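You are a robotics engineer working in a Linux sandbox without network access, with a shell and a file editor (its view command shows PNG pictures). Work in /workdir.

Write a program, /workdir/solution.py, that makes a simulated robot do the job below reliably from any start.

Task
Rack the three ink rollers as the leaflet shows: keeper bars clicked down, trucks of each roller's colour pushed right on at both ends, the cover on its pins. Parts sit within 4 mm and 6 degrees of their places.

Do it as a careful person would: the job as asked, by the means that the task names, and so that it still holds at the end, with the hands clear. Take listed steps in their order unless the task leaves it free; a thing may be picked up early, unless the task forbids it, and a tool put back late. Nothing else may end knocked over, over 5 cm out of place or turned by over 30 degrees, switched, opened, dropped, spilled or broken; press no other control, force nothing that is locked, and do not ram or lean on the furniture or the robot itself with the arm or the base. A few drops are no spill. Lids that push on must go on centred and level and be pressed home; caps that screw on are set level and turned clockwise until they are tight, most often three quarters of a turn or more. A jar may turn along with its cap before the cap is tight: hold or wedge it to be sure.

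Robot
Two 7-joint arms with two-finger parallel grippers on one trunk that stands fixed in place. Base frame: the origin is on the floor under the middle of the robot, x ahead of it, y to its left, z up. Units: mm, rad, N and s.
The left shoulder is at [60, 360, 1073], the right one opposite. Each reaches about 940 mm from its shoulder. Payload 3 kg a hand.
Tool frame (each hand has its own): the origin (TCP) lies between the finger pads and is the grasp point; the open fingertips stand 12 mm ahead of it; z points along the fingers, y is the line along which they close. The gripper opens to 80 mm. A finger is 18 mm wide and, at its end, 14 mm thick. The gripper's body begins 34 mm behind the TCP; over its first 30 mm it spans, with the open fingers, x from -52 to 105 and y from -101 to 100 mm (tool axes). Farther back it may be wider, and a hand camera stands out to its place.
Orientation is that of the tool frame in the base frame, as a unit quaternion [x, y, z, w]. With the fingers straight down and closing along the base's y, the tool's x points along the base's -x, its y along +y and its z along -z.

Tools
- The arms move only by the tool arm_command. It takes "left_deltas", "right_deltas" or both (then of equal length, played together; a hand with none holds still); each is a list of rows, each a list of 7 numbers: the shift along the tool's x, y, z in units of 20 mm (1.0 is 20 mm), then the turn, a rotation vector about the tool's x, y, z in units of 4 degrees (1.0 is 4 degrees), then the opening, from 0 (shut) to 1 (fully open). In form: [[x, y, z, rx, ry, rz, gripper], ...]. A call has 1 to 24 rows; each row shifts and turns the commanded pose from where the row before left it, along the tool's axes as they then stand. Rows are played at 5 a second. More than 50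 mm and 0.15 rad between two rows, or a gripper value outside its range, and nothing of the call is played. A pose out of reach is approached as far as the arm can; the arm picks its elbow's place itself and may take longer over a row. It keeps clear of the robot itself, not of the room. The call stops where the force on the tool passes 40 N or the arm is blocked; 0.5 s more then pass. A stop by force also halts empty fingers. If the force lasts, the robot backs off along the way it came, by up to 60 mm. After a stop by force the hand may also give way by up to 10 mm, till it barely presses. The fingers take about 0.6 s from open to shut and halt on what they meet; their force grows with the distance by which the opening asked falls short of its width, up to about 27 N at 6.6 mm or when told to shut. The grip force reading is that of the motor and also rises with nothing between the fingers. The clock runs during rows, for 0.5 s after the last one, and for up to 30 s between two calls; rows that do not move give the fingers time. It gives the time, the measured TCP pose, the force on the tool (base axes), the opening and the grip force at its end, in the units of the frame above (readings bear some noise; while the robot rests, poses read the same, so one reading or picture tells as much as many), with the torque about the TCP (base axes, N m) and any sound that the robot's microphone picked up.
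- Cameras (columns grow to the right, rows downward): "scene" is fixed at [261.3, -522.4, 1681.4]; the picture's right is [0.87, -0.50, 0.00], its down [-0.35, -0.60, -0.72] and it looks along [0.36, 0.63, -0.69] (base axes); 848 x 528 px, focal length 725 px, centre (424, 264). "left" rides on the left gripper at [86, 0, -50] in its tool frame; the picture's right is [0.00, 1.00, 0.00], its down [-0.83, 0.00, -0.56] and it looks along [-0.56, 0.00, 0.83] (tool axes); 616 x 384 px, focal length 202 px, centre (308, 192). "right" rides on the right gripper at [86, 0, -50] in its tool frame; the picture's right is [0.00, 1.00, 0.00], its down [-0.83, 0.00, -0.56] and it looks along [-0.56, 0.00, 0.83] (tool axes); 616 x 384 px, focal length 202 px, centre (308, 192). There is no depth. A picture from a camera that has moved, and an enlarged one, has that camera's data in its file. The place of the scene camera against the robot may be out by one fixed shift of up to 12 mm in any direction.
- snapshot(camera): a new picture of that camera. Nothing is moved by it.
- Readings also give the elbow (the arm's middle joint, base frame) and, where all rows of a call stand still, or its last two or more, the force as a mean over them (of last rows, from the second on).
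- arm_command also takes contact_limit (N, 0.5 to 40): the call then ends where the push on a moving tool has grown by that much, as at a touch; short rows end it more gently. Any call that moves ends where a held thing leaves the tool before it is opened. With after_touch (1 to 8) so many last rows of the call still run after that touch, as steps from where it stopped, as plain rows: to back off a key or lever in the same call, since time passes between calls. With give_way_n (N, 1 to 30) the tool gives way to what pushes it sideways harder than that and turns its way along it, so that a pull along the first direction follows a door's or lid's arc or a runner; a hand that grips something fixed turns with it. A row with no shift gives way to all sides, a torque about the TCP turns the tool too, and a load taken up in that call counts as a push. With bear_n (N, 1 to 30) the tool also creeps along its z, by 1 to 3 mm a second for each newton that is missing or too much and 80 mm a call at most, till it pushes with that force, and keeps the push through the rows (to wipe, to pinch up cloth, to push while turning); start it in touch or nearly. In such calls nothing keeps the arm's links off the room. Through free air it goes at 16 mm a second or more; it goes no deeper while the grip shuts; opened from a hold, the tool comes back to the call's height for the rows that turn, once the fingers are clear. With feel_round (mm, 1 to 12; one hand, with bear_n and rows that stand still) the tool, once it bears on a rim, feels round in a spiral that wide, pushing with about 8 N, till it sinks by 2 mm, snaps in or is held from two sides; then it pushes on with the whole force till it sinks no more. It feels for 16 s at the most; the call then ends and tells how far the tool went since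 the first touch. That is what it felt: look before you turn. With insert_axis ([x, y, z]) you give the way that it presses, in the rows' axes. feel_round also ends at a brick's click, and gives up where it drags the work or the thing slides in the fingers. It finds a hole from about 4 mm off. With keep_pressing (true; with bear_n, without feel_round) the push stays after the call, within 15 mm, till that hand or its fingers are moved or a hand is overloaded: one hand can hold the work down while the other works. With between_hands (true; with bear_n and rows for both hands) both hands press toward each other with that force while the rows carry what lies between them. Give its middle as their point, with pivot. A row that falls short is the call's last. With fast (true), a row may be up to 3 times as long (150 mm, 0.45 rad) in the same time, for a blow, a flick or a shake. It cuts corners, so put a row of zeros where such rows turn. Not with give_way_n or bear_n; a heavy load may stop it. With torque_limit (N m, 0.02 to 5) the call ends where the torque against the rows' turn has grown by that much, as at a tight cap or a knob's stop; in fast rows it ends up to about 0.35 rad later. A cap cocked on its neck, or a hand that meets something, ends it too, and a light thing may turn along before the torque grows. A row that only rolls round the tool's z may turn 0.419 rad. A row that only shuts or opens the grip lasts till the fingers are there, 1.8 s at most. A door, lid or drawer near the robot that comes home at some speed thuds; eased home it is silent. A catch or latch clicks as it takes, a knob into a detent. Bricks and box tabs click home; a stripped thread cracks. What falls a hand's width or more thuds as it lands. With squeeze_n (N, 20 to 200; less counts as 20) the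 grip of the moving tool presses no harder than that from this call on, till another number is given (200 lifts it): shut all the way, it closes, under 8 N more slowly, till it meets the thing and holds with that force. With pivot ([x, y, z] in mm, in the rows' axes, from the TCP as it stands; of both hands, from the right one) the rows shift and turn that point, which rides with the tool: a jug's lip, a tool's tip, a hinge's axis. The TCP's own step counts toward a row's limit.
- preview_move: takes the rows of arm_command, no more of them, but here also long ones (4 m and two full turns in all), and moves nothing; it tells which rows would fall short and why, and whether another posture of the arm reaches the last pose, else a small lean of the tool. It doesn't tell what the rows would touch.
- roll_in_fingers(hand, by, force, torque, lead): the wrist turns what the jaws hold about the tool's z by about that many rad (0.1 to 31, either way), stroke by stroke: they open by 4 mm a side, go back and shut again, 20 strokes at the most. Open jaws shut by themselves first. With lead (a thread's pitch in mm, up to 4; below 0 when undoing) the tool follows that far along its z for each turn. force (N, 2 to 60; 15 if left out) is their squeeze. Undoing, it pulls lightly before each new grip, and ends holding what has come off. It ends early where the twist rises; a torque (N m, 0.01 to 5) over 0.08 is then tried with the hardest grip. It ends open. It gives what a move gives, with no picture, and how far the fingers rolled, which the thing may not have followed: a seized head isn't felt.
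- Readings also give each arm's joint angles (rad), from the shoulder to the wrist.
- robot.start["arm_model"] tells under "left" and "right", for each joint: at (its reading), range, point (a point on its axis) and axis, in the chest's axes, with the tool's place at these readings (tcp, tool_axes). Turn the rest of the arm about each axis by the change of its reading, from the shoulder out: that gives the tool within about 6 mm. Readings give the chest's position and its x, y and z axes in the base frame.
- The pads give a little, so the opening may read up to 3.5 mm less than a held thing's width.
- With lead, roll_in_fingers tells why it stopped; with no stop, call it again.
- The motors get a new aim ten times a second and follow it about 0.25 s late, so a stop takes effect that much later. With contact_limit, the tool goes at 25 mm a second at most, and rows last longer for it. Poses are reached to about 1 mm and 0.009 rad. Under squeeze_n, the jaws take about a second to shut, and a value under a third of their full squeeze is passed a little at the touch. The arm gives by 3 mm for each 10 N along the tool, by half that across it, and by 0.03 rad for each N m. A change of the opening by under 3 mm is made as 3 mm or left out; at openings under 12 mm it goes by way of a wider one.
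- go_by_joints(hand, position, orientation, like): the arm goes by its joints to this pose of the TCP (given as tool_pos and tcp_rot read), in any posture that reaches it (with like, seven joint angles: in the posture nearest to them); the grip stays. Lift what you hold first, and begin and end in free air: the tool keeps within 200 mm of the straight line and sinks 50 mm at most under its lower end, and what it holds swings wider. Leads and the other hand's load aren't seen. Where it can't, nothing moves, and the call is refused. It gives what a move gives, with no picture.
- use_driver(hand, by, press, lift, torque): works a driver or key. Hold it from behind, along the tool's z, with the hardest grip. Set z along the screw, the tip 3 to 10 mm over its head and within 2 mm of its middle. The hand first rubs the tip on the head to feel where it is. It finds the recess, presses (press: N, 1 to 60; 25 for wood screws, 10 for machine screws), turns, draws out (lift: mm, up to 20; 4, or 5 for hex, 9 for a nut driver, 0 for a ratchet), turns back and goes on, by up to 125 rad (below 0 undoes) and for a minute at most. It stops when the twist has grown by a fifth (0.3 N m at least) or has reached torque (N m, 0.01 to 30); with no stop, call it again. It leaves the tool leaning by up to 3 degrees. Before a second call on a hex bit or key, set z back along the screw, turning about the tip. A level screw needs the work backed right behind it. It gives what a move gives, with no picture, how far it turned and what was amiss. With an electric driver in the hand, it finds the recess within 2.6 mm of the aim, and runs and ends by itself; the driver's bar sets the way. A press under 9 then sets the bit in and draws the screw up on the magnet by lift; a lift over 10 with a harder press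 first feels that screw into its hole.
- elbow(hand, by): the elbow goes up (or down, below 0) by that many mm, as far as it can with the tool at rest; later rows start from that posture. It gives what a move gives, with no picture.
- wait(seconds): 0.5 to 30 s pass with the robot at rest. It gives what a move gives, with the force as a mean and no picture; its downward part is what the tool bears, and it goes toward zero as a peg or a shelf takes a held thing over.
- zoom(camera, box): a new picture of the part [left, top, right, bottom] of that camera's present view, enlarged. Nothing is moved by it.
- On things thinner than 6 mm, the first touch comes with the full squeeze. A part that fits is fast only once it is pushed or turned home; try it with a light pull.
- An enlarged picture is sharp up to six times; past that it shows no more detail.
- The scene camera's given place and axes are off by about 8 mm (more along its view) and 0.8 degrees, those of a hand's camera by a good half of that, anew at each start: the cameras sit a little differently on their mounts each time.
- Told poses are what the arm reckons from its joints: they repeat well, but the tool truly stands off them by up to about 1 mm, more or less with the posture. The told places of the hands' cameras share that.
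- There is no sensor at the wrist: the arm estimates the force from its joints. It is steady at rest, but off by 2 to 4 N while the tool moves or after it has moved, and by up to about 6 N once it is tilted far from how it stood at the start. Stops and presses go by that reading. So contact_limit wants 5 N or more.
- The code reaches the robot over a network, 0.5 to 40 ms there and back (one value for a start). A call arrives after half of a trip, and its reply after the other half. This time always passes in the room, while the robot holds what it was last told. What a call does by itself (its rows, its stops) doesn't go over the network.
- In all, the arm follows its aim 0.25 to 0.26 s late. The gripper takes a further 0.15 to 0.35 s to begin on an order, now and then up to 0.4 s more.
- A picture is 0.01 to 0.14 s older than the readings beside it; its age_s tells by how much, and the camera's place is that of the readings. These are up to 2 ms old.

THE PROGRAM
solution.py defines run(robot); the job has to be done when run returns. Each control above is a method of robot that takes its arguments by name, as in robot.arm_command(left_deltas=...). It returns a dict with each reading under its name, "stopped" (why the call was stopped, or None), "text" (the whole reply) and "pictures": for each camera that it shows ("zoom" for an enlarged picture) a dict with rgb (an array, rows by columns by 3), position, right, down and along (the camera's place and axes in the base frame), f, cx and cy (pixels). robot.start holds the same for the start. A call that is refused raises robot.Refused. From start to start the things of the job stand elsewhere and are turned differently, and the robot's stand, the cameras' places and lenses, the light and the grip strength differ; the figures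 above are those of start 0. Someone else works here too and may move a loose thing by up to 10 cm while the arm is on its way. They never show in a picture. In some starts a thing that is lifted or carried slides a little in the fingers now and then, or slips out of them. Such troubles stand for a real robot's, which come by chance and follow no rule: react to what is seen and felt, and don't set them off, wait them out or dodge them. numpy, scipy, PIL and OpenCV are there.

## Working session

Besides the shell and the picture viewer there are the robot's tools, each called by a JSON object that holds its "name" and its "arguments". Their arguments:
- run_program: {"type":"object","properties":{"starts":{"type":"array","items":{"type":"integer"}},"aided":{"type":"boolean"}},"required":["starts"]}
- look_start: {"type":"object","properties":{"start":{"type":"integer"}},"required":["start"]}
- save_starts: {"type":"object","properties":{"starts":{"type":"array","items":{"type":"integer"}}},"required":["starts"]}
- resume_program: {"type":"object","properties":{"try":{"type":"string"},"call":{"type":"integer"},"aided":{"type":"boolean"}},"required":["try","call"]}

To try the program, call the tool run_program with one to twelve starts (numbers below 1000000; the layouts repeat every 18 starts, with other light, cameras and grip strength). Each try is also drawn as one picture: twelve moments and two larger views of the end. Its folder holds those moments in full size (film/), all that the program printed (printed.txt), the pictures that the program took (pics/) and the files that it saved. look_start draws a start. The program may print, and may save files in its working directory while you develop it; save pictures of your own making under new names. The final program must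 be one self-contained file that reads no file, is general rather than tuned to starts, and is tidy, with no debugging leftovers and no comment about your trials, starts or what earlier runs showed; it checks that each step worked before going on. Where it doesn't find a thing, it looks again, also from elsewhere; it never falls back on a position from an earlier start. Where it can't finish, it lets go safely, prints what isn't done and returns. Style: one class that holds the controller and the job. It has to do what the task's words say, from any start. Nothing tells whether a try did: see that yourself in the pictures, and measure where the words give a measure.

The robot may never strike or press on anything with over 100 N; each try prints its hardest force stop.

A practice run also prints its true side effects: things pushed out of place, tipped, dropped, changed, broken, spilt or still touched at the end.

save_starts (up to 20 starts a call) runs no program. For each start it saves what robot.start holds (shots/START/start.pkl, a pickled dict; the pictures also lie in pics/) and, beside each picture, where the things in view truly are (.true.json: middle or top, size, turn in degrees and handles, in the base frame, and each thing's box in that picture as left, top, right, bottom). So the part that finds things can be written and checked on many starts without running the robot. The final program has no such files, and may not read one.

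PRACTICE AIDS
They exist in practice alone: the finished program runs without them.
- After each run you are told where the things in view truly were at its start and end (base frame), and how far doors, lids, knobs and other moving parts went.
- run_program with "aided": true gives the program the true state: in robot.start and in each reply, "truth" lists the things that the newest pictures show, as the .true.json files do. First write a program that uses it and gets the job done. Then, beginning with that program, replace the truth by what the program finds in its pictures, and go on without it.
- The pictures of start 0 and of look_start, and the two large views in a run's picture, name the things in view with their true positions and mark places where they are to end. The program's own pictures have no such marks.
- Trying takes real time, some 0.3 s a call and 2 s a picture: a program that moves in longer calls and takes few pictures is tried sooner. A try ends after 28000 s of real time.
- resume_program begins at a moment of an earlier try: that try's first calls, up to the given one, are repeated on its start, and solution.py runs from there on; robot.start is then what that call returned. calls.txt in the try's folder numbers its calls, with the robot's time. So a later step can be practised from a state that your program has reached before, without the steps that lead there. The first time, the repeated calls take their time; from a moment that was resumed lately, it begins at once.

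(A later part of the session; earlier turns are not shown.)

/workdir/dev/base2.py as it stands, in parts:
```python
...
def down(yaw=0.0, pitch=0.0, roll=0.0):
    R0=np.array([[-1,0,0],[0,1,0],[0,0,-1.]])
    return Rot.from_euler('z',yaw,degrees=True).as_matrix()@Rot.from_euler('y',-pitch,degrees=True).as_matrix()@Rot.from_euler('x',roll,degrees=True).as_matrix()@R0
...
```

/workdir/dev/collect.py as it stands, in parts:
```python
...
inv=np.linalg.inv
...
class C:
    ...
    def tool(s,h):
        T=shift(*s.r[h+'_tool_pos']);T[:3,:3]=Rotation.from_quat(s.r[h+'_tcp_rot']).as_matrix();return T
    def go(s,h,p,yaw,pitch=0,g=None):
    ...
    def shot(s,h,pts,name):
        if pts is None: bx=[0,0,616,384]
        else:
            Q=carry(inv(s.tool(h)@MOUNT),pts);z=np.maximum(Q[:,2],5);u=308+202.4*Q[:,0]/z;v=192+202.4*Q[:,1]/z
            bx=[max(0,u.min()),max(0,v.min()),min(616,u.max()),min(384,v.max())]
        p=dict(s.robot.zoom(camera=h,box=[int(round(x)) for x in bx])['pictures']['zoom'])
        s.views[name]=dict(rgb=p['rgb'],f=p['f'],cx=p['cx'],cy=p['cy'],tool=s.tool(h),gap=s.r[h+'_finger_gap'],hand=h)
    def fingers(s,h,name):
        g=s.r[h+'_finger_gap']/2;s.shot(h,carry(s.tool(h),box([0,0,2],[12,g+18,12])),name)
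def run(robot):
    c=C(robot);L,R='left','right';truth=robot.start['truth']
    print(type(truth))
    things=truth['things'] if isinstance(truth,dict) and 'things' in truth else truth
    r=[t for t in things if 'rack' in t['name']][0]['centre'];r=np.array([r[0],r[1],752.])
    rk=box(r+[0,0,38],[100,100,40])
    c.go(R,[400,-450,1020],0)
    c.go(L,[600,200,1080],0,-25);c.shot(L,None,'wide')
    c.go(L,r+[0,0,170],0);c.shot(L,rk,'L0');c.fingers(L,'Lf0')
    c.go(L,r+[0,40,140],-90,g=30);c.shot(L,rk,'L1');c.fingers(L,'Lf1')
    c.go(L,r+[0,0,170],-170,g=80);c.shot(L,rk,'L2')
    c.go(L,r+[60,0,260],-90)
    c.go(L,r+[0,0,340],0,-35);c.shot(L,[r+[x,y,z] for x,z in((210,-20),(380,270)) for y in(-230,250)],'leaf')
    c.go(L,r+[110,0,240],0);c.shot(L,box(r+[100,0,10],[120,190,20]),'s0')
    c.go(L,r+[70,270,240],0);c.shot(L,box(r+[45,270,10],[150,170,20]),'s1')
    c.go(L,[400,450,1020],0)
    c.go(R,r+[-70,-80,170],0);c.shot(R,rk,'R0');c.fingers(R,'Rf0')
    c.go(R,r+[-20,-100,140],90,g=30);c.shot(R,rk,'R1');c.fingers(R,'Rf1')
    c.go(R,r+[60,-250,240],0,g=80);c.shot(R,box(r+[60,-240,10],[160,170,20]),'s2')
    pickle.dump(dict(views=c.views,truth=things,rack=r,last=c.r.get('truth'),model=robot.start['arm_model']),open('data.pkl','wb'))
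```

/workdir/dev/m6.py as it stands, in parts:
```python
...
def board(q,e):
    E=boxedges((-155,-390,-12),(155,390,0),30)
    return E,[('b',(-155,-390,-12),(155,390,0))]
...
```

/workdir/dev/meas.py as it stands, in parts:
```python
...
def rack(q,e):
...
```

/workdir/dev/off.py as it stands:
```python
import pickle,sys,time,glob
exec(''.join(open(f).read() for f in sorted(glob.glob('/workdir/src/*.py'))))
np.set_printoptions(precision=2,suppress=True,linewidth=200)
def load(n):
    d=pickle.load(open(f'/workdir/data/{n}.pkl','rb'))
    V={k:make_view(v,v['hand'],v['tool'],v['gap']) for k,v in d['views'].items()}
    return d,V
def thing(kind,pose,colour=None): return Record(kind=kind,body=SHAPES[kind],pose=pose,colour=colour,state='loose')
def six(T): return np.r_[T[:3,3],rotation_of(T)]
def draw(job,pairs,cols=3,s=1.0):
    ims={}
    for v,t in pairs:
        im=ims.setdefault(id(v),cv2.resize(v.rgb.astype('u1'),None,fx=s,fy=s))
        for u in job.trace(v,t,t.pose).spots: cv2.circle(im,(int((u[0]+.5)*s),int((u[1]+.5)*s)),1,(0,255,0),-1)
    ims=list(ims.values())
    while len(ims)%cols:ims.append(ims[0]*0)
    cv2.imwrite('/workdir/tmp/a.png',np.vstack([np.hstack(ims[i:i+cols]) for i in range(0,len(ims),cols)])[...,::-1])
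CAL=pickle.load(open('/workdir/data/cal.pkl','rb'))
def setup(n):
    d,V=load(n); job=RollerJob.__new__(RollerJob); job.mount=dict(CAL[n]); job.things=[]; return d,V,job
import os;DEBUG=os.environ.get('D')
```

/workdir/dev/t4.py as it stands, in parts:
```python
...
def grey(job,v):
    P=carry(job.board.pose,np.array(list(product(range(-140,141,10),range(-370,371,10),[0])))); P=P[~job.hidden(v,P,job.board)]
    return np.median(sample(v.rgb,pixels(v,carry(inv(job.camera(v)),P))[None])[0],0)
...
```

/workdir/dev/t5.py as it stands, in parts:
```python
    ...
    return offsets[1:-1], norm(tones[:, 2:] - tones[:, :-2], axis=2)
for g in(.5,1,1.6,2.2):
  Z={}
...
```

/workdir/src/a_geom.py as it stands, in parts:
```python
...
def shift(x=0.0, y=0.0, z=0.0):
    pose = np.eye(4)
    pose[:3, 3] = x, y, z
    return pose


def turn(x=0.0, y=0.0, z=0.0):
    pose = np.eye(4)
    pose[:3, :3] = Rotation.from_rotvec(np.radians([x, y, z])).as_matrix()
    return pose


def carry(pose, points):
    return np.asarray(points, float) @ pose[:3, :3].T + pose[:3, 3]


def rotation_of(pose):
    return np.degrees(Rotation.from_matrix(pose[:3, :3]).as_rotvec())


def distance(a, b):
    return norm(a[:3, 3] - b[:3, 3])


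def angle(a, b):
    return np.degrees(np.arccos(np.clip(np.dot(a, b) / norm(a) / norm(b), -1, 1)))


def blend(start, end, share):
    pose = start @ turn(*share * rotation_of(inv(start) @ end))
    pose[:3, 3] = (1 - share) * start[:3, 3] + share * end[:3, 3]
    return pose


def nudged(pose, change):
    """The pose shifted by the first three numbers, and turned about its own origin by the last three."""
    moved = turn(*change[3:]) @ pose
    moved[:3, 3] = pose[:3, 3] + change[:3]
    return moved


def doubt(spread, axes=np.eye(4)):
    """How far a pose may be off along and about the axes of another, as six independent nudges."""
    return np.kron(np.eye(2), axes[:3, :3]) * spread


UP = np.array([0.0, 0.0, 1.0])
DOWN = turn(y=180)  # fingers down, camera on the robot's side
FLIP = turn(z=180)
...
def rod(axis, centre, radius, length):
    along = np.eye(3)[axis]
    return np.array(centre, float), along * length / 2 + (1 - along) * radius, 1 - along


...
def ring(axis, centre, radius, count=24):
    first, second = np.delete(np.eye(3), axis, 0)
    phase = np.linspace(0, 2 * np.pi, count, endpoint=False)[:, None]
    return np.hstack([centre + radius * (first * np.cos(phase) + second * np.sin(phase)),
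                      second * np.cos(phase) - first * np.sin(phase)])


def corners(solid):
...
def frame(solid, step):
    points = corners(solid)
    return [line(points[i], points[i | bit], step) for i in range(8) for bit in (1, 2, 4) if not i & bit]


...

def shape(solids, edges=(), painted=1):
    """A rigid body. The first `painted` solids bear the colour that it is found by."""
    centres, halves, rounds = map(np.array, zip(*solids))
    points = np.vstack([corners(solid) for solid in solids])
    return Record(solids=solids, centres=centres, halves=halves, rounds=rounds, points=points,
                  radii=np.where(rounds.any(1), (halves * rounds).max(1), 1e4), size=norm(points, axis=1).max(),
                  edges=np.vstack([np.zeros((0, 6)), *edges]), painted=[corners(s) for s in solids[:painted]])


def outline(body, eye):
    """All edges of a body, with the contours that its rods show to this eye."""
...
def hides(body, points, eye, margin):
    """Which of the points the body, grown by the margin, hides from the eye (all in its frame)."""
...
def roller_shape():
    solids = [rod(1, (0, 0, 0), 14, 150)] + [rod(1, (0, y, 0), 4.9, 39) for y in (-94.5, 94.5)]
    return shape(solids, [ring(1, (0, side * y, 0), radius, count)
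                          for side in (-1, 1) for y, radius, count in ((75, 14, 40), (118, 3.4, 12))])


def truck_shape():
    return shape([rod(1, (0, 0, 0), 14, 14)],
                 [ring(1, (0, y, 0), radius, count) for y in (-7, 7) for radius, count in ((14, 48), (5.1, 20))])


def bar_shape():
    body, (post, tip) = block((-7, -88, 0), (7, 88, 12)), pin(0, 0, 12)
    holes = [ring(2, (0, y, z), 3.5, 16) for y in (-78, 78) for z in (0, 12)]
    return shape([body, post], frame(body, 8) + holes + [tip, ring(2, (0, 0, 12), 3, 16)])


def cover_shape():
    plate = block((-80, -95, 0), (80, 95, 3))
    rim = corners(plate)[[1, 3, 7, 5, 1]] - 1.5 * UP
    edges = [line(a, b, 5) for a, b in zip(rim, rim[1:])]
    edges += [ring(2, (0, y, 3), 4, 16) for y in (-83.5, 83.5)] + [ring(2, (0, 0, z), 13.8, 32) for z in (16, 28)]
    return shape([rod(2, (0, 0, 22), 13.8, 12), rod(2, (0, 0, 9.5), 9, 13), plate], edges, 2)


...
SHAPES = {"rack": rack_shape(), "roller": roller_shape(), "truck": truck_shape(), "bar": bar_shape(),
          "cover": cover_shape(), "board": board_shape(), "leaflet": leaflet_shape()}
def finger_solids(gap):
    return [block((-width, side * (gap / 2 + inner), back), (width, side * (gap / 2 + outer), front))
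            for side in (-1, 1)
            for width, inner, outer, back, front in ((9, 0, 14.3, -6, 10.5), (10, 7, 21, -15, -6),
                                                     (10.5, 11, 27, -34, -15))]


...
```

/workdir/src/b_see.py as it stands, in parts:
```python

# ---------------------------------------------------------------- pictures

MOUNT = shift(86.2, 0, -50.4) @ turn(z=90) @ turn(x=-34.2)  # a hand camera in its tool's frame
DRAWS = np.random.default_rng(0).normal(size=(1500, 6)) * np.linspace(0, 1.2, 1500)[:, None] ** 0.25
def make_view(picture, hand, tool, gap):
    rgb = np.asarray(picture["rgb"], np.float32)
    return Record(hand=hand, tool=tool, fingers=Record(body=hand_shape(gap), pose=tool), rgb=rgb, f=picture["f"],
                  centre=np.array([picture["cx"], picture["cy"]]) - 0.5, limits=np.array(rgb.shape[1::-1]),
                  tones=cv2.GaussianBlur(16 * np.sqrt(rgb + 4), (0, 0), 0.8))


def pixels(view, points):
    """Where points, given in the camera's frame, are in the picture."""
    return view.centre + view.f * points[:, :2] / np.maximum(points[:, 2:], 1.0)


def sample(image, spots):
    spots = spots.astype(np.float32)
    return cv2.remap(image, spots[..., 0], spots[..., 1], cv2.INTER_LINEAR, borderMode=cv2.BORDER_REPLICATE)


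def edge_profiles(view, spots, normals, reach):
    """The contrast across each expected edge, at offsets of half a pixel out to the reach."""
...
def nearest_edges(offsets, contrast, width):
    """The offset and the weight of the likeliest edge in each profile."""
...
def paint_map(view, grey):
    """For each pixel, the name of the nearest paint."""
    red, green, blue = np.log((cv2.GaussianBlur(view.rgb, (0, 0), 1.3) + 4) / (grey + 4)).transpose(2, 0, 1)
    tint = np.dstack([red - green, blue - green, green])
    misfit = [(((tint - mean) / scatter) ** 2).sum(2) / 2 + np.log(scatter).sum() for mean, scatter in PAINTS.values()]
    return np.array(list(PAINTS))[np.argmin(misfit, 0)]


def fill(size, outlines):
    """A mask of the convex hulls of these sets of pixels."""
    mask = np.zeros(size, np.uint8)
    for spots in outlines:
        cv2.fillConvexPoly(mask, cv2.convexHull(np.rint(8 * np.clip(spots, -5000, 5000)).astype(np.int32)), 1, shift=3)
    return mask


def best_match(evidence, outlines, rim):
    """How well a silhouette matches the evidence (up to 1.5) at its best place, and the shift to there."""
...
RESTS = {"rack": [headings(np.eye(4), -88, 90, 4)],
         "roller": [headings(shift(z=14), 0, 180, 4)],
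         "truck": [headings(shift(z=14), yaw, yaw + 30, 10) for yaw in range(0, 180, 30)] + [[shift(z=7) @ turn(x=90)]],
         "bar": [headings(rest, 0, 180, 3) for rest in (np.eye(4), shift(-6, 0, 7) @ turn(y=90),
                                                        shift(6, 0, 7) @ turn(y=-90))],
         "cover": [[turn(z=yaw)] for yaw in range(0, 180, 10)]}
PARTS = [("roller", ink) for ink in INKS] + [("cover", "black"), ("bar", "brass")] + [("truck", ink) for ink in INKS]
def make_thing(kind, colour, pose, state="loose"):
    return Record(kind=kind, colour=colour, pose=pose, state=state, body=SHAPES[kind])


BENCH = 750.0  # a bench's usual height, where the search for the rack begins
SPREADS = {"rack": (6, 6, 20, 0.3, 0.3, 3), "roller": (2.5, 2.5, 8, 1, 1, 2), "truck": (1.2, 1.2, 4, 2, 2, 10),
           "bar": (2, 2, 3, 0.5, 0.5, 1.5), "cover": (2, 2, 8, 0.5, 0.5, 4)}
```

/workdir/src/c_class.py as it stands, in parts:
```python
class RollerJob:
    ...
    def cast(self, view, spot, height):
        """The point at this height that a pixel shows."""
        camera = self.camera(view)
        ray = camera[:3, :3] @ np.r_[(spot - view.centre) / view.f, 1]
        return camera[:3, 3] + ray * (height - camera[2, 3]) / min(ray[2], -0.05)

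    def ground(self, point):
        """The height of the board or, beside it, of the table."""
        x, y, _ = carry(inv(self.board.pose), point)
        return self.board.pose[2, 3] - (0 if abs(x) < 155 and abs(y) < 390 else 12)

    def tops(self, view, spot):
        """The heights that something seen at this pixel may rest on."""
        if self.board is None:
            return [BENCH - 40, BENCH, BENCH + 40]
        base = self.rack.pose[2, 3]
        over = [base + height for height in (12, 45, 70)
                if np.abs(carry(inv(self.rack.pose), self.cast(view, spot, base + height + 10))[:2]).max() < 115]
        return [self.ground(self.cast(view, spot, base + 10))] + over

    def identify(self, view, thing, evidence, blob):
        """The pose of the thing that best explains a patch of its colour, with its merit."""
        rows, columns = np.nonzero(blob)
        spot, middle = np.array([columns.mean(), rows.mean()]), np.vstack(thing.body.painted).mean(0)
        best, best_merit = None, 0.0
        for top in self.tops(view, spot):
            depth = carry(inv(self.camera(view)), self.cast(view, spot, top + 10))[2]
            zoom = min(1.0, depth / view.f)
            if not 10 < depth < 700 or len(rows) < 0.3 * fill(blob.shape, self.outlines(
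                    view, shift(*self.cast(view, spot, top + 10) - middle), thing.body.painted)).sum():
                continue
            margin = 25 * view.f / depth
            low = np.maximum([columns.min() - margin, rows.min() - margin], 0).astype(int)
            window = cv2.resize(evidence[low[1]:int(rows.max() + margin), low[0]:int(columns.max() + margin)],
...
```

View /workdir/tmp/a.png

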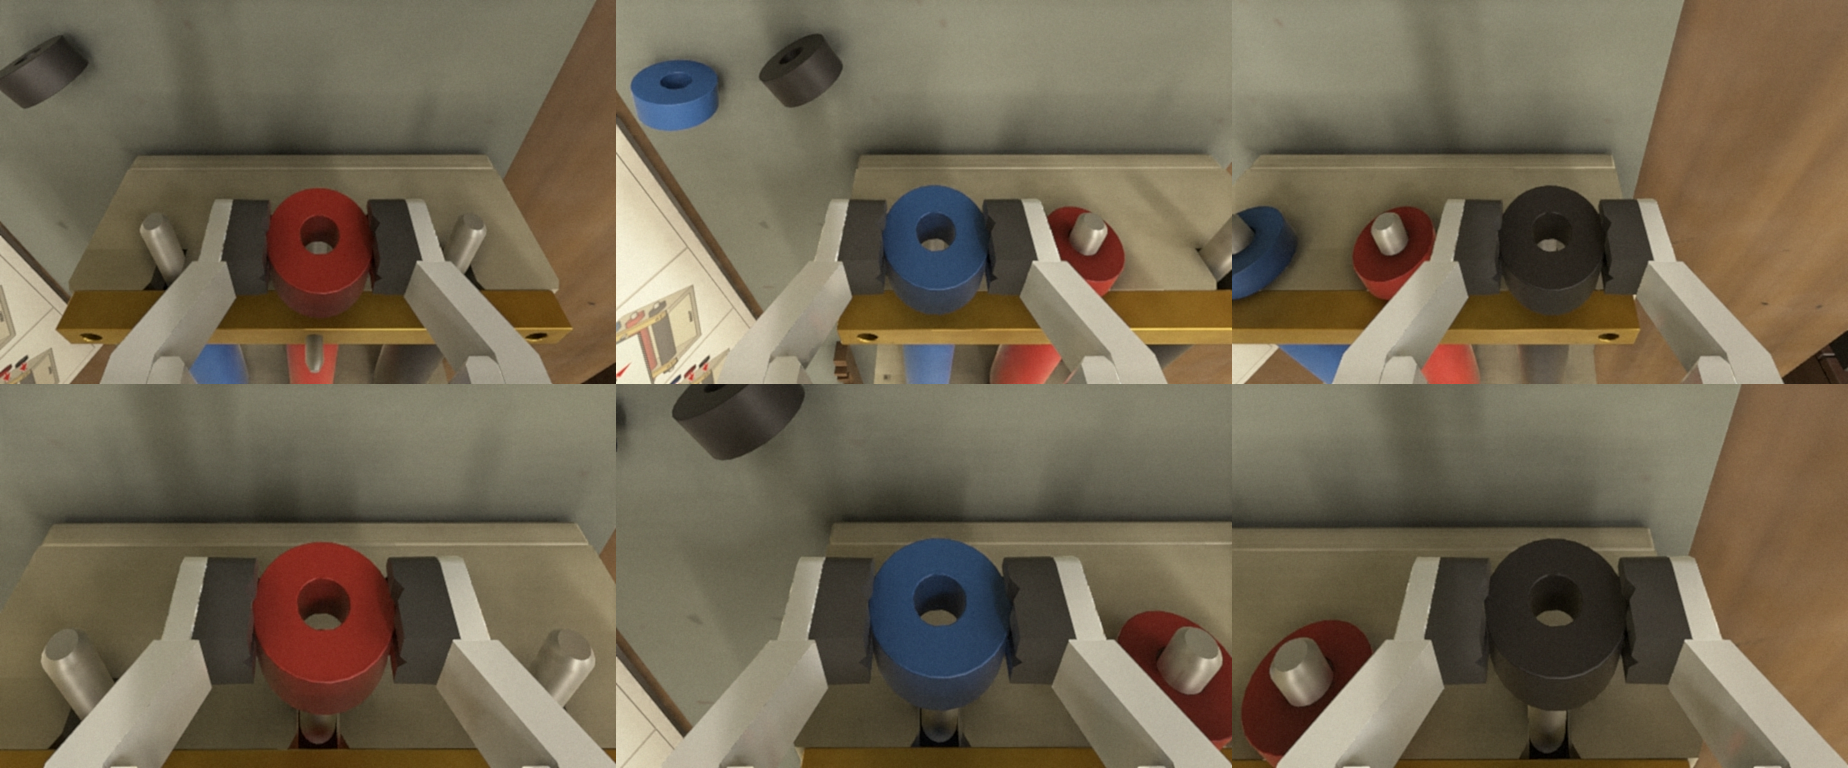

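```bash
cd /workdir; python - <<'E'
s=open('/workdir/src/a_geom.py').read()
s=s.replace('''    return shape([rod(1, (0, 0, 0), 14, 14)],
                 [ring(1, (0, y, 0), radius, count) for y in (-7, 7) for radius, count in ((14, 48), (5.1, 20))])''','''    return shape([rod(1, (0, 0, 0), 13.9, 13.8)], [ring(1, (0, y, 0), radius, count)
                                                   for y in (-6.9, 6.9) for radius, count in ((13.8, 48), (5.1, 20))])''')
s=s.replace("rod(1, (0, 0, 0), 14, 150)","rod(1, (0, 0, 0), 13.9, 150)").replace("((75, 14, 40), (118, 3.4, 12))","((74.9, 13.8, 40), (118, 3.4, 12))")
open('/workdir/src/a_geom.py','w').write(s)
s=open('/workdir/src/c_class.py').read()
s=s.replace("def tops(self, view, spot):","def tops(self, view, spot, kind):").replace("self.tops(view, spot):","self.tops(view, spot, thing.kind):")
s=s.replace("""        return [self.ground(self.cast(view, spot, base + 10))] + over""","""        ground = self.ground(self.cast(view, spot, base + 10))
        return [ground] + [base + 7.5] * (kind in ("roller", "cover")) + over""")
open('/workdir/src/c_class.py','w').write(s)
s=open('/workdir/src/b_see.py').read()
s=s.replace('''"roller": (2.5, 2.5, 8, 1, 1, 2), "truck": (1.2, 1.2, 4, 2, 2, 10),
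           "bar": (2, 2, 3, 0.5, 0.5, 1.5), "cover": (2, 2, 8, 0.5, 0.5, 4)}''','''"roller": (2.5, 2.5, 3, 1, 1, 2), "truck": (1.2, 1.2, 1, 2, 2, 10),
           "bar": (2, 2, 1, 0.5, 0.5, 1.5), "cover": (2, 2, 3, 0.5, 0.5, 4)}''')
open('/workdir/src/b_see.py','w').write(s)
E
sed -i 's/for g in(.5,1,1.6,2.2)/for g in(.5,)/' dev/t5.py; python dev/t5.py; python dev/t4.py; python - <<'E'
import pickle,cv2,numpy as np
ims=[]
for n in (31,21,25,35):
    d=pickle.load(open(f'/workdir/data/{n}.pkl','rb'))['views']
    ims.append(cv2.resize(d['s0']['rgb'][170:310,170:560],None,fx=2.2,fy=2.2,interpolation=cv2.INTER_CUBIC))
cv2.imwrite('/workdir/tmp/a.png',np.vstack([np.hstack(ims[:2]),np.hstack(ims[2:])])[...,::-1])
E
```

```text
0.5 black ink:-1.9±0.4(0.79) red ink:-0.8±0.4(0.88) blue ink:-1.4±0.3(0.92) black truck:-3.3±2.0(0.82) red truck:-3.7±1.2(0.85) blue truck:-2.1±1.5(0.88) roller rack:0.2±0.2(0.93)
18 5.3  | s1:black roller e3.5 m1.14 [ 45.49 274.38  17.52]
19 5.5  | s1:black roller e4.1 m1.16 [ 45.87 272.97  17.11]
20 5.9  |
21 5.9  | s0:brass bar e6.6 m1.26 [180.72  -0.61   6.81] s1:black roller e1.7 m1.16 [ 46.13 274.22  19.71]
22 6.0  | s1:black roller e3.5 m1.17 [ 44.63 274.13  17.54] s2:black truck e162.7 m1.02 [  -5.37 -280.86   14.11]
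23 4.7  | s1:black roller e2.5 m1.10 [ 44.59 274.    18.55]
24 6.1  | s1:black roller e7.0 m1.25 [ 45.69 274.95  14.09] s2:black cover e192.7 m1.21 [ 144.36 -165.47    7.98]
25 5.3 MISS keeper bar | s0:brass bar e8.3 m1.33 [185.72  79.09   6.57] s1:brass bar e9.5 m1.35 [186.81  78.42   6.46]
26 4.5  |
27 5.0  | s1:black roller e4.4 m1.20 [ 45.25 274.2   16.63] s2:black cover e184.6 m1.19 [ 123.47 -153.2     8.14]
28 6.1  |
29 5.1  | s0:black cover e190.1 m1.09 [ 123.72 -145.84    6.17] s2:black truck e0.9 m1.18 [ 127.33 -148.79   13.62]
30 3.6  | s1:black roller e1.1 m1.19 [ 44.85 274.18  19.89]
31 6.9 MISS keeper bar | s0:brass bar e8.1 m1.39 [170.    33.19   6.5 ] s1:brass bar e8.6 m1.34 [170.5   33.16   6.71]
32 4.9 MISS black roller truck | s0:black cover e158.6 m1.15 [ 121.06 -191.57    9.75]
33 3.5  | s0:black truck e1.3 m1.07 [ 172.14 -276.27   14.18]
34 4.8  |
35 6.2 MISS black roller truck | s0:black cover e168.0 m1.16 [ 128.19 -185.28    9.68]
```

View /workdir/tmp/a.png

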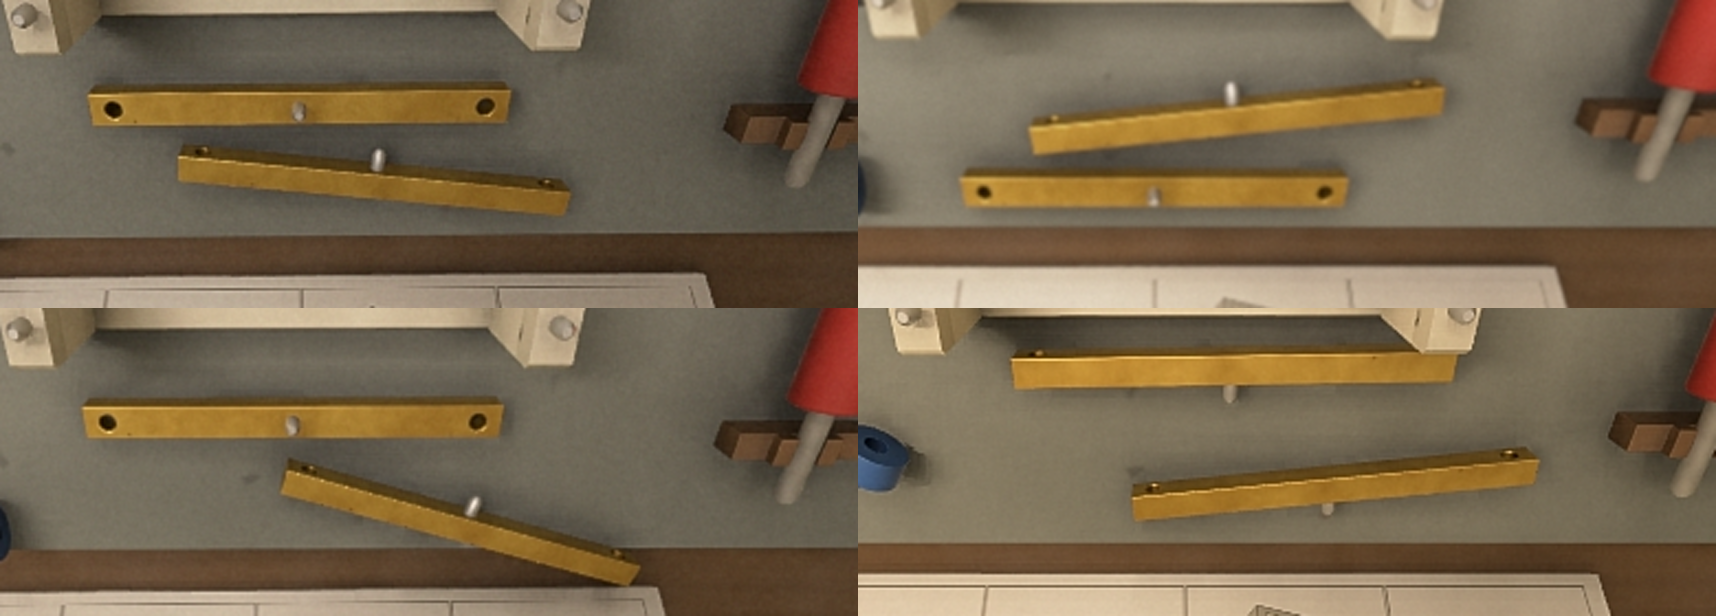

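```bash
cd /workdir; python - <<'E'
s=open('/workdir/src/a_geom.py').read()
s=s.replace('''def shape(solids, edges=(), painted=1):
    """A rigid body. The first `painted` solids bear the colour that it is found by."""''','''def shape(solids, edges=(), painted=1, marks=None):
    """A rigid body. The first `painted` solids bear its colour; `marks` are pairs of points that look unlike."""''')
s=s.replace("return Record(solids=solids, centres=centres, halves=halves, rounds=rounds, points=points,","return Record(solids=solids, centres=centres, halves=halves, rounds=rounds, points=points, marks=marks,")
s=s.replace("""    return shape([body, post], frame(body, 8) + holes + [tip, ring(2, (0, 0, 12), 3, 16)])""","""    on_post = np.array(list(product((0,), (-2, -1, 0, 1, 2), (15, 16.5, 18, 19.5))))
    beside = on_post + 9 * np.outer(np.sign(on_post[:, 1] + 0.5), (0, 1, 0))
    return shape([body, post], frame(body, 8) + holes + [tip, ring(2, (0, 0, 12), 3, 10)], 1, (on_post, beside))""")
s=s.replace("""    edges += [ring(2, (0, y, 3), 4, 16)""","""    border = np.vstack(edges)[:, :3]
    edges += [ring(2, (0, y, 3), 4, 16)""")
s=s.replace("plate], edges, 2)","plate], edges, 2,\n                 (0.95 * border, 1.05 * border))")
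open('/workdir/src/a_geom.py','w').write(s)

s=open('/workdir/src/b_see.py').read()
s+='''

# ---------------------------------------------------------------- grasps

TIP = 12.0  # how far the fingertips stand ahead of the tool's origin
ACROSS = turn(z=-90) @ DOWN  # closing along a thing's x, with the camera toward its +y


def grasp(pose, opening, width, cost, final):
    """A tool pose in a thing's frame. With a `final` one, the thing can go straight to its seat."""
    return Record(pose=pose, opening=opening, width=width, cost=cost, final=final)


def truck_grasps():
    """Over the rim, with the fingers kept back from the face that leads, or over the two faces."""
    grasps = [grasp(shift(z=4.5) @ DOWN, 26, 14, 8, False)]
    for pitch, side in product((0, 8, 16, 24, 36, 50, 65, 80, 90), (1, -1)):
        depth, tilt = min(4.5 + pitch / 10, 6), np.radians(pitch)
        offset = 9 * np.cos(tilt) + (TIP - depth) * np.sin(tilt) - 4.8
        pose = shift(y=side * offset) @ ACROSS @ turn(y=-side * pitch) @ shift(z=-depth)
        grasps.append(grasp(pose, 38, 27.6, pitch / 5, side > 0 and pitch < 30))
    return grasps


def bar_grasps():
    """By the pin, closing along the bar, with the fingers' nearest corner just off the bar's top."""
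    grasps = []
    for pitch in (0, 6, -6, 12, -12, 20, -20, 65, -65, 72, -72, 80, -80, 90, -90):
        tilt = np.radians(abs(pitch))
        aside = 4 * np.sin(tilt) + 8 * np.cos(tilt) ** 6
        pose = shift(np.sign(pitch) * aside * (1 if abs(pitch) < 45 else -1), 0, 12.3) @ DOWN @ turn(y=pitch)
        grasps.append(grasp(pose @ shift(9 * np.sign(pitch), 0, -TIP), 22, 6, np.sin(2 * tilt) * 8, abs(pitch) < 45))
    return grasps


GRASPS = {"truck": truck_grasps(), "bar": bar_grasps(),
          "roller": [grasp(ACROSS @ turn(y=pitch) @ shift(z=-depth), 44, 27.8, depth + abs(pitch), True)
                     for pitch in (0, 12, -12, 25, -25) for depth in (0, 3)],
          "cover": [grasp(shift(z=20) @ turn(z=yaw) @ ACROSS @ turn(y=pitch), 48, 27.2, yaw / 10 + abs(pitch), True)
                    for pitch in (0, 12, -12) for yaw in (0, 90)]}
# How far a thing may sit off its grasp, along and about the tool's axes.
PLAY = {"truck": (2, 0.3, 2, 0.5, 4, 0.7), "roller": (2, 0.3, 2, 0.5, 2, 0.5),
        "bar": (1.5, 0.3, 1.5, 1, 4, 2), "cover": (1.5, 0.3, 2, 1, 2, 4)}
# How far before its seat a thing is lined up, and how far short of it a stop still means that it is on.
ENTRY = {"roller": (26, 2.5), "bar": (10.5, 3.5), "truck": (30, 20), "cover": (10.5, 3)}


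def twins(thing):
    """The poses in which the thing looks the same as it does now."""
    spins = [0]
    if thing.kind in ("roller", "truck"):
        spins = (0, 8, -8, 16, -16, 25, -25) if abs(thing.pose[2, 1]) < 0.7 else range(0, 360, 15)
    return [thing.pose @ turn(y=spin) @ flip for spin in spins for flip in (np.eye(4), FLIP)]


def lean(pose):
    """The turn that takes straight down to the tool's z."""
    axis = np.cross(-UP, pose[:3, 2])
    return axis / (norm(axis) + 1e-9) * angle(-UP, pose[:3, 2])


def backed(pose, length):
    """The tool pose drawn back as steeply as it can go in the plane of its fingers."""
    way = UP - pose[2, 1] * pose[:3, 1]
    return shift(*way / norm(way) * length) @ pose


def steps(start, end, step):
    count = max(distance(start, end) / step, norm(rotation_of(inv(start) @ end)) / min(8, step), 1)
    return [blend(start, end, share) for share in np.linspace(0, 1, int(np.ceil(count)) + 1)[1:]]


def cube(centre, half):
    return centre + np.array(half) * np.array(list(product((-1, 1), repeat=3)))


def around(pose, reach, step):
    """Poses shifted about this one on a level grid, the nearest first."""
    grid = product(*(range(-r, r + 1, step) for r in reach))
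    return [shift(*pose[:3, :3] @ (x, y, 0)) @ pose for x, y in sorted(grid, key=norm)]
'''
open('/workdir/src/b_see.py','w').write(s)
E
cat > src/c_class.py <<'E'


class RollerJob:
    """The controller of both arms, and the job that it does with them."""

    def __init__(self, robot):
        self.robot, self.reading = robot, robot.start
        self.aim = {hand: self.tool(hand) for hand in HANDS}
        self.opening = dict.fromkeys(HANDS, 80.0)
        self.mount = dict.fromkeys(HANDS, MOUNT)
        self.grey = {}
        model = robot.start["arm_model"]
        self.shoulder = {hand: np.add(robot.start["chest position"], model[hand]["point"][0]) for hand in HANDS}
        self.mid_roll = {hand: np.degrees(np.mean(model[hand]["range"][6])) for hand in HANDS}
        self.things, self.rack, self.board, self.held = [], None, None, None
        self.clues, self.sounds, self.epoch = [], [], 0

    # ------------------------------------------------------------ moving

    def tool(self, hand):
        pose = shift(*self.reading[hand + "_tool_pos"])
        pose[:3, :3] = Rotation.from_quat(self.reading[hand + "_tcp_rot"]).as_matrix()
        return pose

    def gap(self, hand):
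        return self.reading[hand + "_finger_gap"]

    def rows(self, hand, poses):
        moves = [inv(last) @ pose for last, pose in zip([self.aim[hand]] + poses, poses)]
        return [[*map(float, move[:3, 3] / 20), *map(float, rotation_of(move) / 4), self.opening[hand] / 80]
                for move in moves]

    def play(self, hand, poses, **options):
        """Take the hand through these poses, one a row. Returns why it stopped early, if it did."""
        stop = None
        while poses and not stop:
            batch, poses = poses[:24], poses[24:]
            self.reading = self.robot.arm_command(**{hand + "_deltas": self.rows(hand, batch)}, **options)
            self.sounds.append(str(self.reading.get("heard") or ""))
            stop = self.reading["stopped"]
            self.aim[hand] = self.tool(hand) if stop else batch[-1]
        held = self.held
        if held and held.hand == hand:
            held.pose = self.tool(hand) @ held.grip
            if abs(self.gap(hand) - held.width + 1) > 3:
                self.lose(held)
                raise RuntimeError(f"the {held.kind} slipped out of the fingers")
        return stop

    def follow(self, hand, poses):
        """Move through free air, and come to rest at the last pose."""
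        stop = self.play(hand, poses + poses[-1:])
        if not stop and distance(self.tool(hand), poses[-1]) > 2.5:
            self.correct(hand, poses[-1], 1.0)
        if stop or distance(self.tool(hand), poses[-1]) > 5:
            self.aim[hand] = self.tool(hand)
            raise RuntimeError(f"the {hand} hand didn't get where it was sent ({stop or 'out of reach'})")

    def correct(self, hand, pose, gain):
        now = self.tool(hand)
        error = np.r_[pose[:3, 3] - now[:3, 3], rotation_of(pose @ inv(now))]
        return self.play(hand, steps(self.aim[hand], nudged(self.aim[hand], gain * error), 20) + [
            nudged(self.aim[hand], gain * error)])

    def line_up(self, hand, pose, span=20.0):
        """Go straight to the pose, and trim until points this far out along the tool's y are true."""
        self.follow(hand, steps(self.aim[hand], pose, 12))
        ends = [(0, span, 0), (0, -span, 0)]
        for trial in range(7):
            if norm(carry(self.tool(hand), ends) - carry(pose, ends), axis=1).max() < 0.45 + 0.06 * trial:
                break
            self.correct(hand, pose, 0.7)

    def push(self, hand, way, length, limit, step):
        """Go straight on in steps of this size, till the way is done or the push has grown by the limit."""
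        return self.play(hand, steps(self.aim[hand], shift(*way * length) @ self.aim[hand], step), contact_limit=limit)

    def set_fingers(self, hand, opening):
        self.opening[hand] = opening
        self.play(hand, [self.aim[hand]] * 3)

    def wrist(self, hand, pose):
        """The middle of the wrist when the tool is at this pose."""
        flange = carry(pose, (0, 0, -207))
        inward = self.shoulder[hand] - flange
        inward -= (inward @ pose[:3, 2]) * pose[:3, 2]
        return flange + 88 * inward / norm(inward)

    def heading(self, hand, pose):
        """The tool's turn about the vertical, counted as the last joint winds, and how far that is off its middle."""
        upright = inv(turn(*lean(pose))) @ pose
        outward = pose[:3, 3] - self.shoulder[hand]
        middle = np.degrees(np.arctan2(outward[1], outward[0])) + self.mid_roll[hand]
        off = (np.degrees(np.arctan2(-upright[1, 0], -upright[0, 0])) - middle + 180) % 360 - 180
        return middle + off, off

    def strain(self, hand, pose):
        """A cost for the arm's being at this pose, which is infinite out of reach."""
        stretch, tilt = norm(self.wrist(hand, pose) - self.shoulder[hand]), angle(-UP, pose[:3, 2])
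        if not 230 < stretch < 700 or tilt > 47 or abs(self.heading(hand, pose)[1]) > 155 - tilt / 3:
            return np.inf
        return tilt / 4 + max(0.0, stretch - 670) / 5

    def raised(self, pose):
        """The pose, lifted to where the hand and its load pass over everything."""
        base = self.rack.pose[2, 3] if self.rack else BENCH
        return shift(z=max(0.0, base + 140 + angle(-UP, pose[:3, 2]) - pose[2, 3])) @ pose

    def route(self, hand, start, end, step):
        """Up, across with the wrist turning the way that its joint allows, and down."""
        if distance(start, end) < 25 and norm(rotation_of(inv(start) @ end)) < 15:
            return steps(start, end, step)
        high_start, high_end = self.raised(start), self.raised(end)
        ends = np.array([np.r_[pose[:3, 3], lean(pose), self.heading(hand, pose)[0]] for pose in (high_start, high_end)])
        change = ends[1] - ends[0]
        count = int(max(norm(change[:3]), 5.5 * (norm(change[3:6]) + abs(change[6]))) / step) + 1
        across = [shift(*v[:3]) @ turn(*v[3:6]) @ turn(z=v[6]) @ DOWN for v in np.linspace(*ends, count + 1)[1:]]
        return steps(start, high_start, step) + across + steps(high_end, end, step)

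    def travel(self, hand, pose):
        """Bring the hand to the pose, with the other one out of its way."""
        other = HANDS[hand == "left"]
        if distance(self.aim[other], PARK[other]) > 20:
            self.park(other)
        self.follow(hand, self.route(hand, self.aim[hand], pose, 30 if self.held else 44))

    def park(self, hand):
        self.follow(hand, self.route(hand, self.aim[hand], PARK[hand], 44))

    def reaches(self, hand, poses):
        """Whether the robot itself finds all the way through these poses in reach."""
        path = [self.aim[hand]]
        for pose in poses:
            legs = self.route(hand, path[-1], pose, 44)
            path += [legs[i] for i in np.unique(np.linspace(0, len(legs) - 1, 7).round().astype(int))[1:]] or legs
        try:
            return "every row is in reach" in self.robot.preview_move(
                **{hand + "_deltas": self.rows(hand, path[1:])})["text"]
        except self.robot.Refused:
            return False

    # ------------------------------------------------------------ measuring

    def look(self, hand, points=None):
        """A picture by the hand's camera, enlarged on these points."""
        tool, box = self.tool(hand), np.array([[0, 0], [616, 384]])
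        if points is not None:
            lens = self.robot.start["pictures"][hand]
            spots = pixels(Record(f=lens["f"], centre=np.array([lens["cx"], lens["cy"]])),
                           carry(inv(tool @ self.mount[hand]), points))
            box = np.array([np.clip(spots.min(0), 0, box[1] - 60), np.clip(spots.max(0), 60, box[1])])
        picture = self.robot.zoom(camera=hand, box=[int(round(edge)) for edge in box.ravel()])["pictures"]["zoom"]
        return make_view(picture, hand, tool, self.gap(hand))

    def camera(self, view):
        return view.tool @ self.mount[view.hand]

    def project(self, view, points):
        return pixels(view, carry(inv(self.camera(view)), points))

    def cast(self, view, spot, height):
        """The point at this height that a pixel shows."""
        camera = self.camera(view)
        ray = camera[:3, :3] @ np.r_[(spot - view.centre) / view.f, 1]
        return camera[:3, 3] + ray * (height - camera[2, 3]) / min(ray[2], -0.05)

    def hidden(self, view, points, thing=None):
        """Which of the points are out of the picture, or behind something other than the thing."""
        camera, spots = self.camera(view), self.project(view, points)
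        out = (carry(inv(camera), points)[:, 2] < 10) | (spots < 3).any(1) | (spots > view.limits - 4).any(1)
        for other in [view.fingers] + [t for t in self.things if t.kind != "cover" and t is not thing]:
            back, margin = inv(other.pose), 1.2 if other is view.fingers else -0.8
            out[~out] = hides(other.body, carry(back, points[~out]), carry(back, camera[:3, 3]), margin)
        return out

    def trace(self, view, thing, pose):
        """The thing's edges in the picture, and how far they move as the thing or the camera does."""
        camera, edges = self.camera(view), thing.body.edges
        if thing is not view.fingers:
            eye = carry(inv(pose), camera[:3, 3])
            edges = outline(thing.body, eye)
            edges = edges[~hides(thing.body, edges[:, :3], eye, -0.35) | (thing.kind == "cover") & (edges[:, 2] < 4)]
            edges = edges[~self.hidden(view, carry(pose, edges[:, :3]), thing)]
        relative, back = inv(camera) @ pose, camera[:3, :3].T
        points = carry(relative, edges[:, :3])
        planes = np.cross(points, edges[:, 3:] @ relative[:3, :3].T)
        planes /= norm(planes[:, :2], axis=1, keepdims=True) + 1e-9
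        slopes = view.f * planes / points[:, 2:]
        levers = np.radians(np.cross(points - relative[:3, 3], slopes))
        return Record(view=view, spots=pixels(view, points), normals=planes[:, :2],
                      by_thing=np.hstack([slopes @ back, levers @ back]) * (thing is not view.fingers),
                      by_camera=-np.hstack([slopes, np.radians(np.cross(points, slopes))]))

    def fit(self, sights, pose, unsure, play=(0,) * 6, rounds=(1, 0.5, 0.25)):
        """Fit a pose to (view, thing) pairs. Returns it with the share of its edges that are seen there.

        `unsure` is the doubt about the pose, and `play` how far the camera may be off on its mount.
        Random draws find the neighbourhood in the given rounds, then least squares settle it.
        """
        hand, free = sights[0][0].hand, np.r_[unsure.any(0), play] > 0
        mount, change, share = self.mount[hand], np.zeros(12), 0.0
        for index, size in enumerate((*rounds, 0.4, 0.25, 0.12, 0.06, 0.03)):
            now = nudged(pose, unsure @ change[:6])
            traces = [self.trace(view, thing, view.tool if thing is view.fingers else now) for view, thing in sights]
            traces = [t for t in traces if len(t.spots)]
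            if sum(len(t.spots) for t in traces) < 12:
                return pose, 0.0
            slopes = np.vstack([np.hstack([t.by_thing @ unsure, t.by_camera * play]) for t in traces])
            widths = norm(slopes, axis=1) * size
            reach = int(min(2.5 * np.median(widths), 120)) + 4
            profiles = [edge_profiles(t.view, t.spots, t.normals, reach) for t in traces]
            offsets, contrast = profiles[0][0], np.vstack([profile for _, profile in profiles])
            if index < len(rounds):
                merit = maximum_filter1d(np.sqrt(np.clip(contrast - 1.5, 0, 9)), 2 * int(np.median(widths) / 3) + 1)
                draws = size * np.hstack([DRAWS, DRAWS]) * free
                cells = np.clip(np.rint(2 * (slopes @ draws.T + reach)).astype(int), 0, 4 * reach)
                votes = np.take_along_axis(merit, cells, 1).mean(0)
                change += draws[(votes - 0.01 * ((change + draws) ** 2).sum(1)).argmax()]
            else:
                width = np.clip(widths / 2, 1.5, None)
                found, weight = nearest_edges(offsets, contrast, width)
                step = np.zeros(12)
                for _ in range(4):
                    trust = weight / (1 + (2.5 * (found - slopes @ step) / width) ** 2)
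                    step = np.linalg.solve(slopes.T * trust @ slopes + np.eye(12), slopes.T * trust @ found - change)
                change += step
                share = np.mean((weight > 0) & (np.abs(found - slopes @ step) < np.clip(0.25 * np.median(
                    [norm(t.by_camera[:, :3], axis=1).mean() for t in traces]), 1.0, 2.0)))
            self.mount[hand] = mount @ nudged(np.eye(4), change[6:] * play)
        return nudged(pose, unsure @ change[:6]), share

    def best_fit(self, sights, starts, unsure, enough):
        """The best fit from several starting poses."""
        best = starts[0], 0.0
        for start in starts:
            best = max(best, self.fit(sights, start, unsure), key=lambda result: result[1])
            if best[1] > enough:
                break
        return best

    # ------------------------------------------------------------ finding

    def silhouette(self, view, pose, point_sets):
        return [self.project(view, carry(pose, points)) for points in point_sets]

    def ground(self, point):
        """The height of the board or, beside it, of the table."""
        x, y, _ = carry(inv(self.board.pose), point)
        return self.board.pose[2, 3] - (0 if abs(x) < 155 and abs(y) < 390 else 12)

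    def tops(self, view, spot, kind):
        """The heights that something seen at this pixel may rest on."""
        if self.board is None:
            return [BENCH, BENCH - 40, BENCH + 40]
        base = self.board.pose[2, 3]
        on_rack = [base + height for height in (12, 45, 70)
                   if np.abs(carry(inv(self.rack.pose), self.cast(view, spot, base + height + 10))[:2]).max() < 100]
        on_rails = [base + 7.5] if kind in ("roller", "cover") else []
        return [self.ground(self.cast(view, spot, base + 10))] + on_rails + on_rack

    def marked(self, view, thing, pose):
        """How plainly (0 to 1) the thing's marks show at this pose."""
        if thing.body.marks is None:
            return 1.0
        first, second = (carry(pose, points) for points in thing.body.marks)
        seen = ~self.hidden(view, first, thing) & ~self.hidden(view, second, thing)
        if seen.sum() < 4:
            return 0.7
        first, second = (sample(view.tones, self.project(view, points[seen])[None])[0] for points in (first, second))
        return min(1.0, np.median(norm(first - second, axis=1)) / 9)

    def guesses(self, view, thing, evidence, blob, top):
        """For each group of resting poses on this top, the one whose silhouette best matches the patch."""
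        rows, columns = np.nonzero(blob)
        spot, middle = np.array([columns.mean(), rows.mean()]), np.vstack(thing.body.painted).mean(0)

        def resting(rest, pixel):
            centre = carry(rest, middle)
            return shift(*self.cast(view, pixel, top + centre[2]) - centre) @ rest

        rough = resting(RESTS[thing.kind][0][0], spot)
        depth = (inv(self.camera(view)) @ rough)[2, 3]
        if not 30 < depth < 700 or len(rows) < 0.25 * fill(
                blob.shape, self.silhouette(view, rough, thing.body.painted)).sum():
            return []
        zoom, margin = min(1.0, depth / view.f), 25 * view.f / depth
        low = np.maximum([columns.min() - margin, rows.min() - margin], 0).astype(int)
        window = cv2.resize(evidence[low[1]:int(rows.max() + margin), low[0]:int(columns.max() + margin)],
                            None, fx=zoom, fy=zoom, interpolation=cv2.INTER_AREA)

        def match(rest):
            outlines = self.silhouette(view, resting(rest, spot), thing.body.painted)
            score, offset = best_match(window, [(spots - low + 0.5) * zoom - 0.5 for spots in outlines], 3)
            return score, resting(rest, spot + offset / zoom)

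        return [max(map(match, group), key=lambda guess: guess[0]) for group in RESTS[thing.kind]]

    def identify(self, view, thing, evidence, blob):
        """The pose of the thing that best explains a patch of its colour, if any does."""
        best, best_merit = None, 0.0
        for rank, top in enumerate(self.tops(view, np.argwhere(blob).mean(0)[::-1], thing.kind)):
            guesses = self.guesses(view, thing, evidence, blob, top)
            for score, pose in guesses:
                if score > max(0.7, max(score for score, _ in guesses) - 0.25):
                    unsure, sight = doubt(SPREADS[thing.kind]), pose[:3, 3] - self.camera(view)[:3, 3]
                    unsure[:3, 2] = sight / sight[2] * unsure[2, 2]
                    pose, share = self.fit([(view, thing)], pose, unsure)
                    share *= self.marked(view, thing, pose)
                    merit = share + score / 2 - 0.03 * rank
                    if share > (0.6 if thing.kind in ("rack", "cover") else 0.42) and merit > best_merit:
                        best, best_merit = pose, merit
        return best

    def find(self, view, parts):
        """Add to the known things all others of these kinds and colours that the picture shows whole."""
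        paints, size = paint_map(view, self.grey[view.hand]), view.rgb.shape[:2]

        def covered(pose, point_sets):
            return cv2.dilate(fill(size, self.silhouette(view, pose, point_sets)), np.ones((5, 5))) > 0

        unseen = covered(view.tool, [corners(solid) for solid in finger_solids(view.gap)])
        for other in self.things:
            if other.kind not in ("rack", "board") and (carry(inv(self.camera(view)) @ other.pose,
                                                              other.body.points)[:, 2] > 0).any():
                unseen |= covered(other.pose, other.body.painted)
        found = []
        for kind, colour in parts:
            tried = np.zeros(size, bool)
            while True:
                patches = ((paints == colour) & ~unseen & ~tried).astype(np.uint8)
                count, labels, stats, _ = cv2.connectedComponentsWithStats(
                    cv2.morphologyEx(patches, cv2.MORPH_OPEN, np.ones((3, 3))))
                if count < 2 or stats[1:, 4].max() < 60:
                    break
                blob, thing = labels == 1 + stats[1:, 4].argmax(), make_thing(kind, colour, None)
                if not (blob[[0, -1]].any() or blob[:, [0, -1]].any()):
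                    evidence = np.where(unseen, 0, np.where(paints == colour, 1, -1)).astype(np.float32)
                    thing.pose = self.identify(view, thing, evidence, blob)
                if thing.pose is not None:
                    thing.seen = self.epoch
                    found.append(thing)
                    self.things.append(thing)
                    unseen |= covered(thing.pose, thing.body.painted)
                if not (unseen & blob).any():
                    tried |= blob
        return found

    def forget(self, thing):
        self.things = [other for other in self.things if other is not thing]

    def lose(self, thing):
        """Note that the thing is no longer where it was thought to be."""
        self.forget(thing)
        self.clues.insert(0, thing.pose[:3, 3])
        self.held = None if self.held is thing else self.held

    def overlook(self, hand, point, yaw, height):
        """A pose from which the hand's camera looks down on the point, from as near above it as the arm reaches."""
        pose = shift(point[0], point[1], self.rack.pose[2, 3] + height) @ turn(z=yaw) @ DOWN
        inward = (self.shoulder[hand] - point) * (1, 1, 0)
        poses = [shift(*inward / norm(inward) * back) @ pose @ turn(z=twist)
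                 for twist in (0, 30, -30, 60, -60) for back in range(0, 400, 20)]
        return next(pose for pose in poses if self.strain(hand, pose) < 3)

    def survey(self, hand, point, yaw=0.0):
        """Look down on the point, and find anew all the loose parts round it."""
        self.opening[hand] = 80.0
        self.travel(hand, self.overlook(hand, point, yaw, 240))
        view = self.look(hand, cube(np.r_[point[:2], self.board.pose[2, 3] + 10], (165, 165, 20)))
        for thing in list(self.things):
            if thing.state == "loose":
                points = carry(thing.pose, np.vstack(thing.body.painted))
                spots = self.project(view, points)
                if (spots > 8).all() and (spots < view.limits - 8).all() and self.hidden(view, points, thing).mean() < 0.6:
                    self.forget(thing)
        self.find(view, [part for part in PARTS if self.wanted(*part)])

    def wanted(self, kind, colour):
        placed = sum((t.kind, t.colour, t.state) == (kind, colour, "placed") for t in self.things)
        return placed < (2 if kind in ("bar", "truck") else 1)

    def loose(self, kind, colour):
        return [t for t in self.things if (t.kind, t.colour, t.state) == (kind, colour, "loose")]

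    def nearer_hand(self, point):
        return "left" if point[1] > 0 else "right"

    def search(self, kind, colour):
        """Look for a part where things were last lost, then all over the board and round it, from several sides."""
        places = self.clues[:2] + list(carry(self.board.pose, [(x, y, 0) for x, y in SWEEP]))
        for yaw, point in [(yaw, point) for point in places[:len(self.clues[:2])] for yaw in (0, 90, -90)] + [
                (yaw, point) for yaw in (0, 80) for point in places[len(self.clues[:2]):]]:
            hand = self.nearer_hand(point)
            self.survey(hand, point, yaw if hand == "right" else -yaw)
            if self.loose(kind, colour):
                return True
        return False
E
sed -i 's/def make_thing(kind, colour, pose, state="loose"):\n//' src/b_see.py; python - <<'E'
s=open('/workdir/src/b_see.py').read()
s=s.replace("return Record(kind=kind, colour=colour, pose=pose, state=state, body=SHAPES[kind])","return Record(kind=kind, colour=colour, pose=pose, state=state, body=SHAPES[kind], seen=-1, measured=None)")
s=s.replace("return Record(hand=hand, tool=tool, fingers","return Record(hand=hand, tool=tool, gap=gap, fingers")
s+='''

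# ---------------------------------------------------------------- the job

HANDS = ("left", "right")
PARK = {"left": shift(380, 450, BENCH + 280) @ DOWN, "right": shift(380, -450, BENCH + 280) @ DOWN}
LOOKOUTS = ((520, 180), (500, 0), (520, 380), (400, 150), (640, 200))
# Places to look down on, in the board's frame: first the board itself, then the table round it.
SWEEP = ((10, 270), (60, 0), (20, -250), (110, -200), (-80, -120), (-240, -250), (-240, 0), (-240, 250),
         (0, 460), (190, 340), (0, -460), (190, -340))
'''
open('/workdir/src/b_see.py','w').write(s)
E
```

```text
(no output)
```

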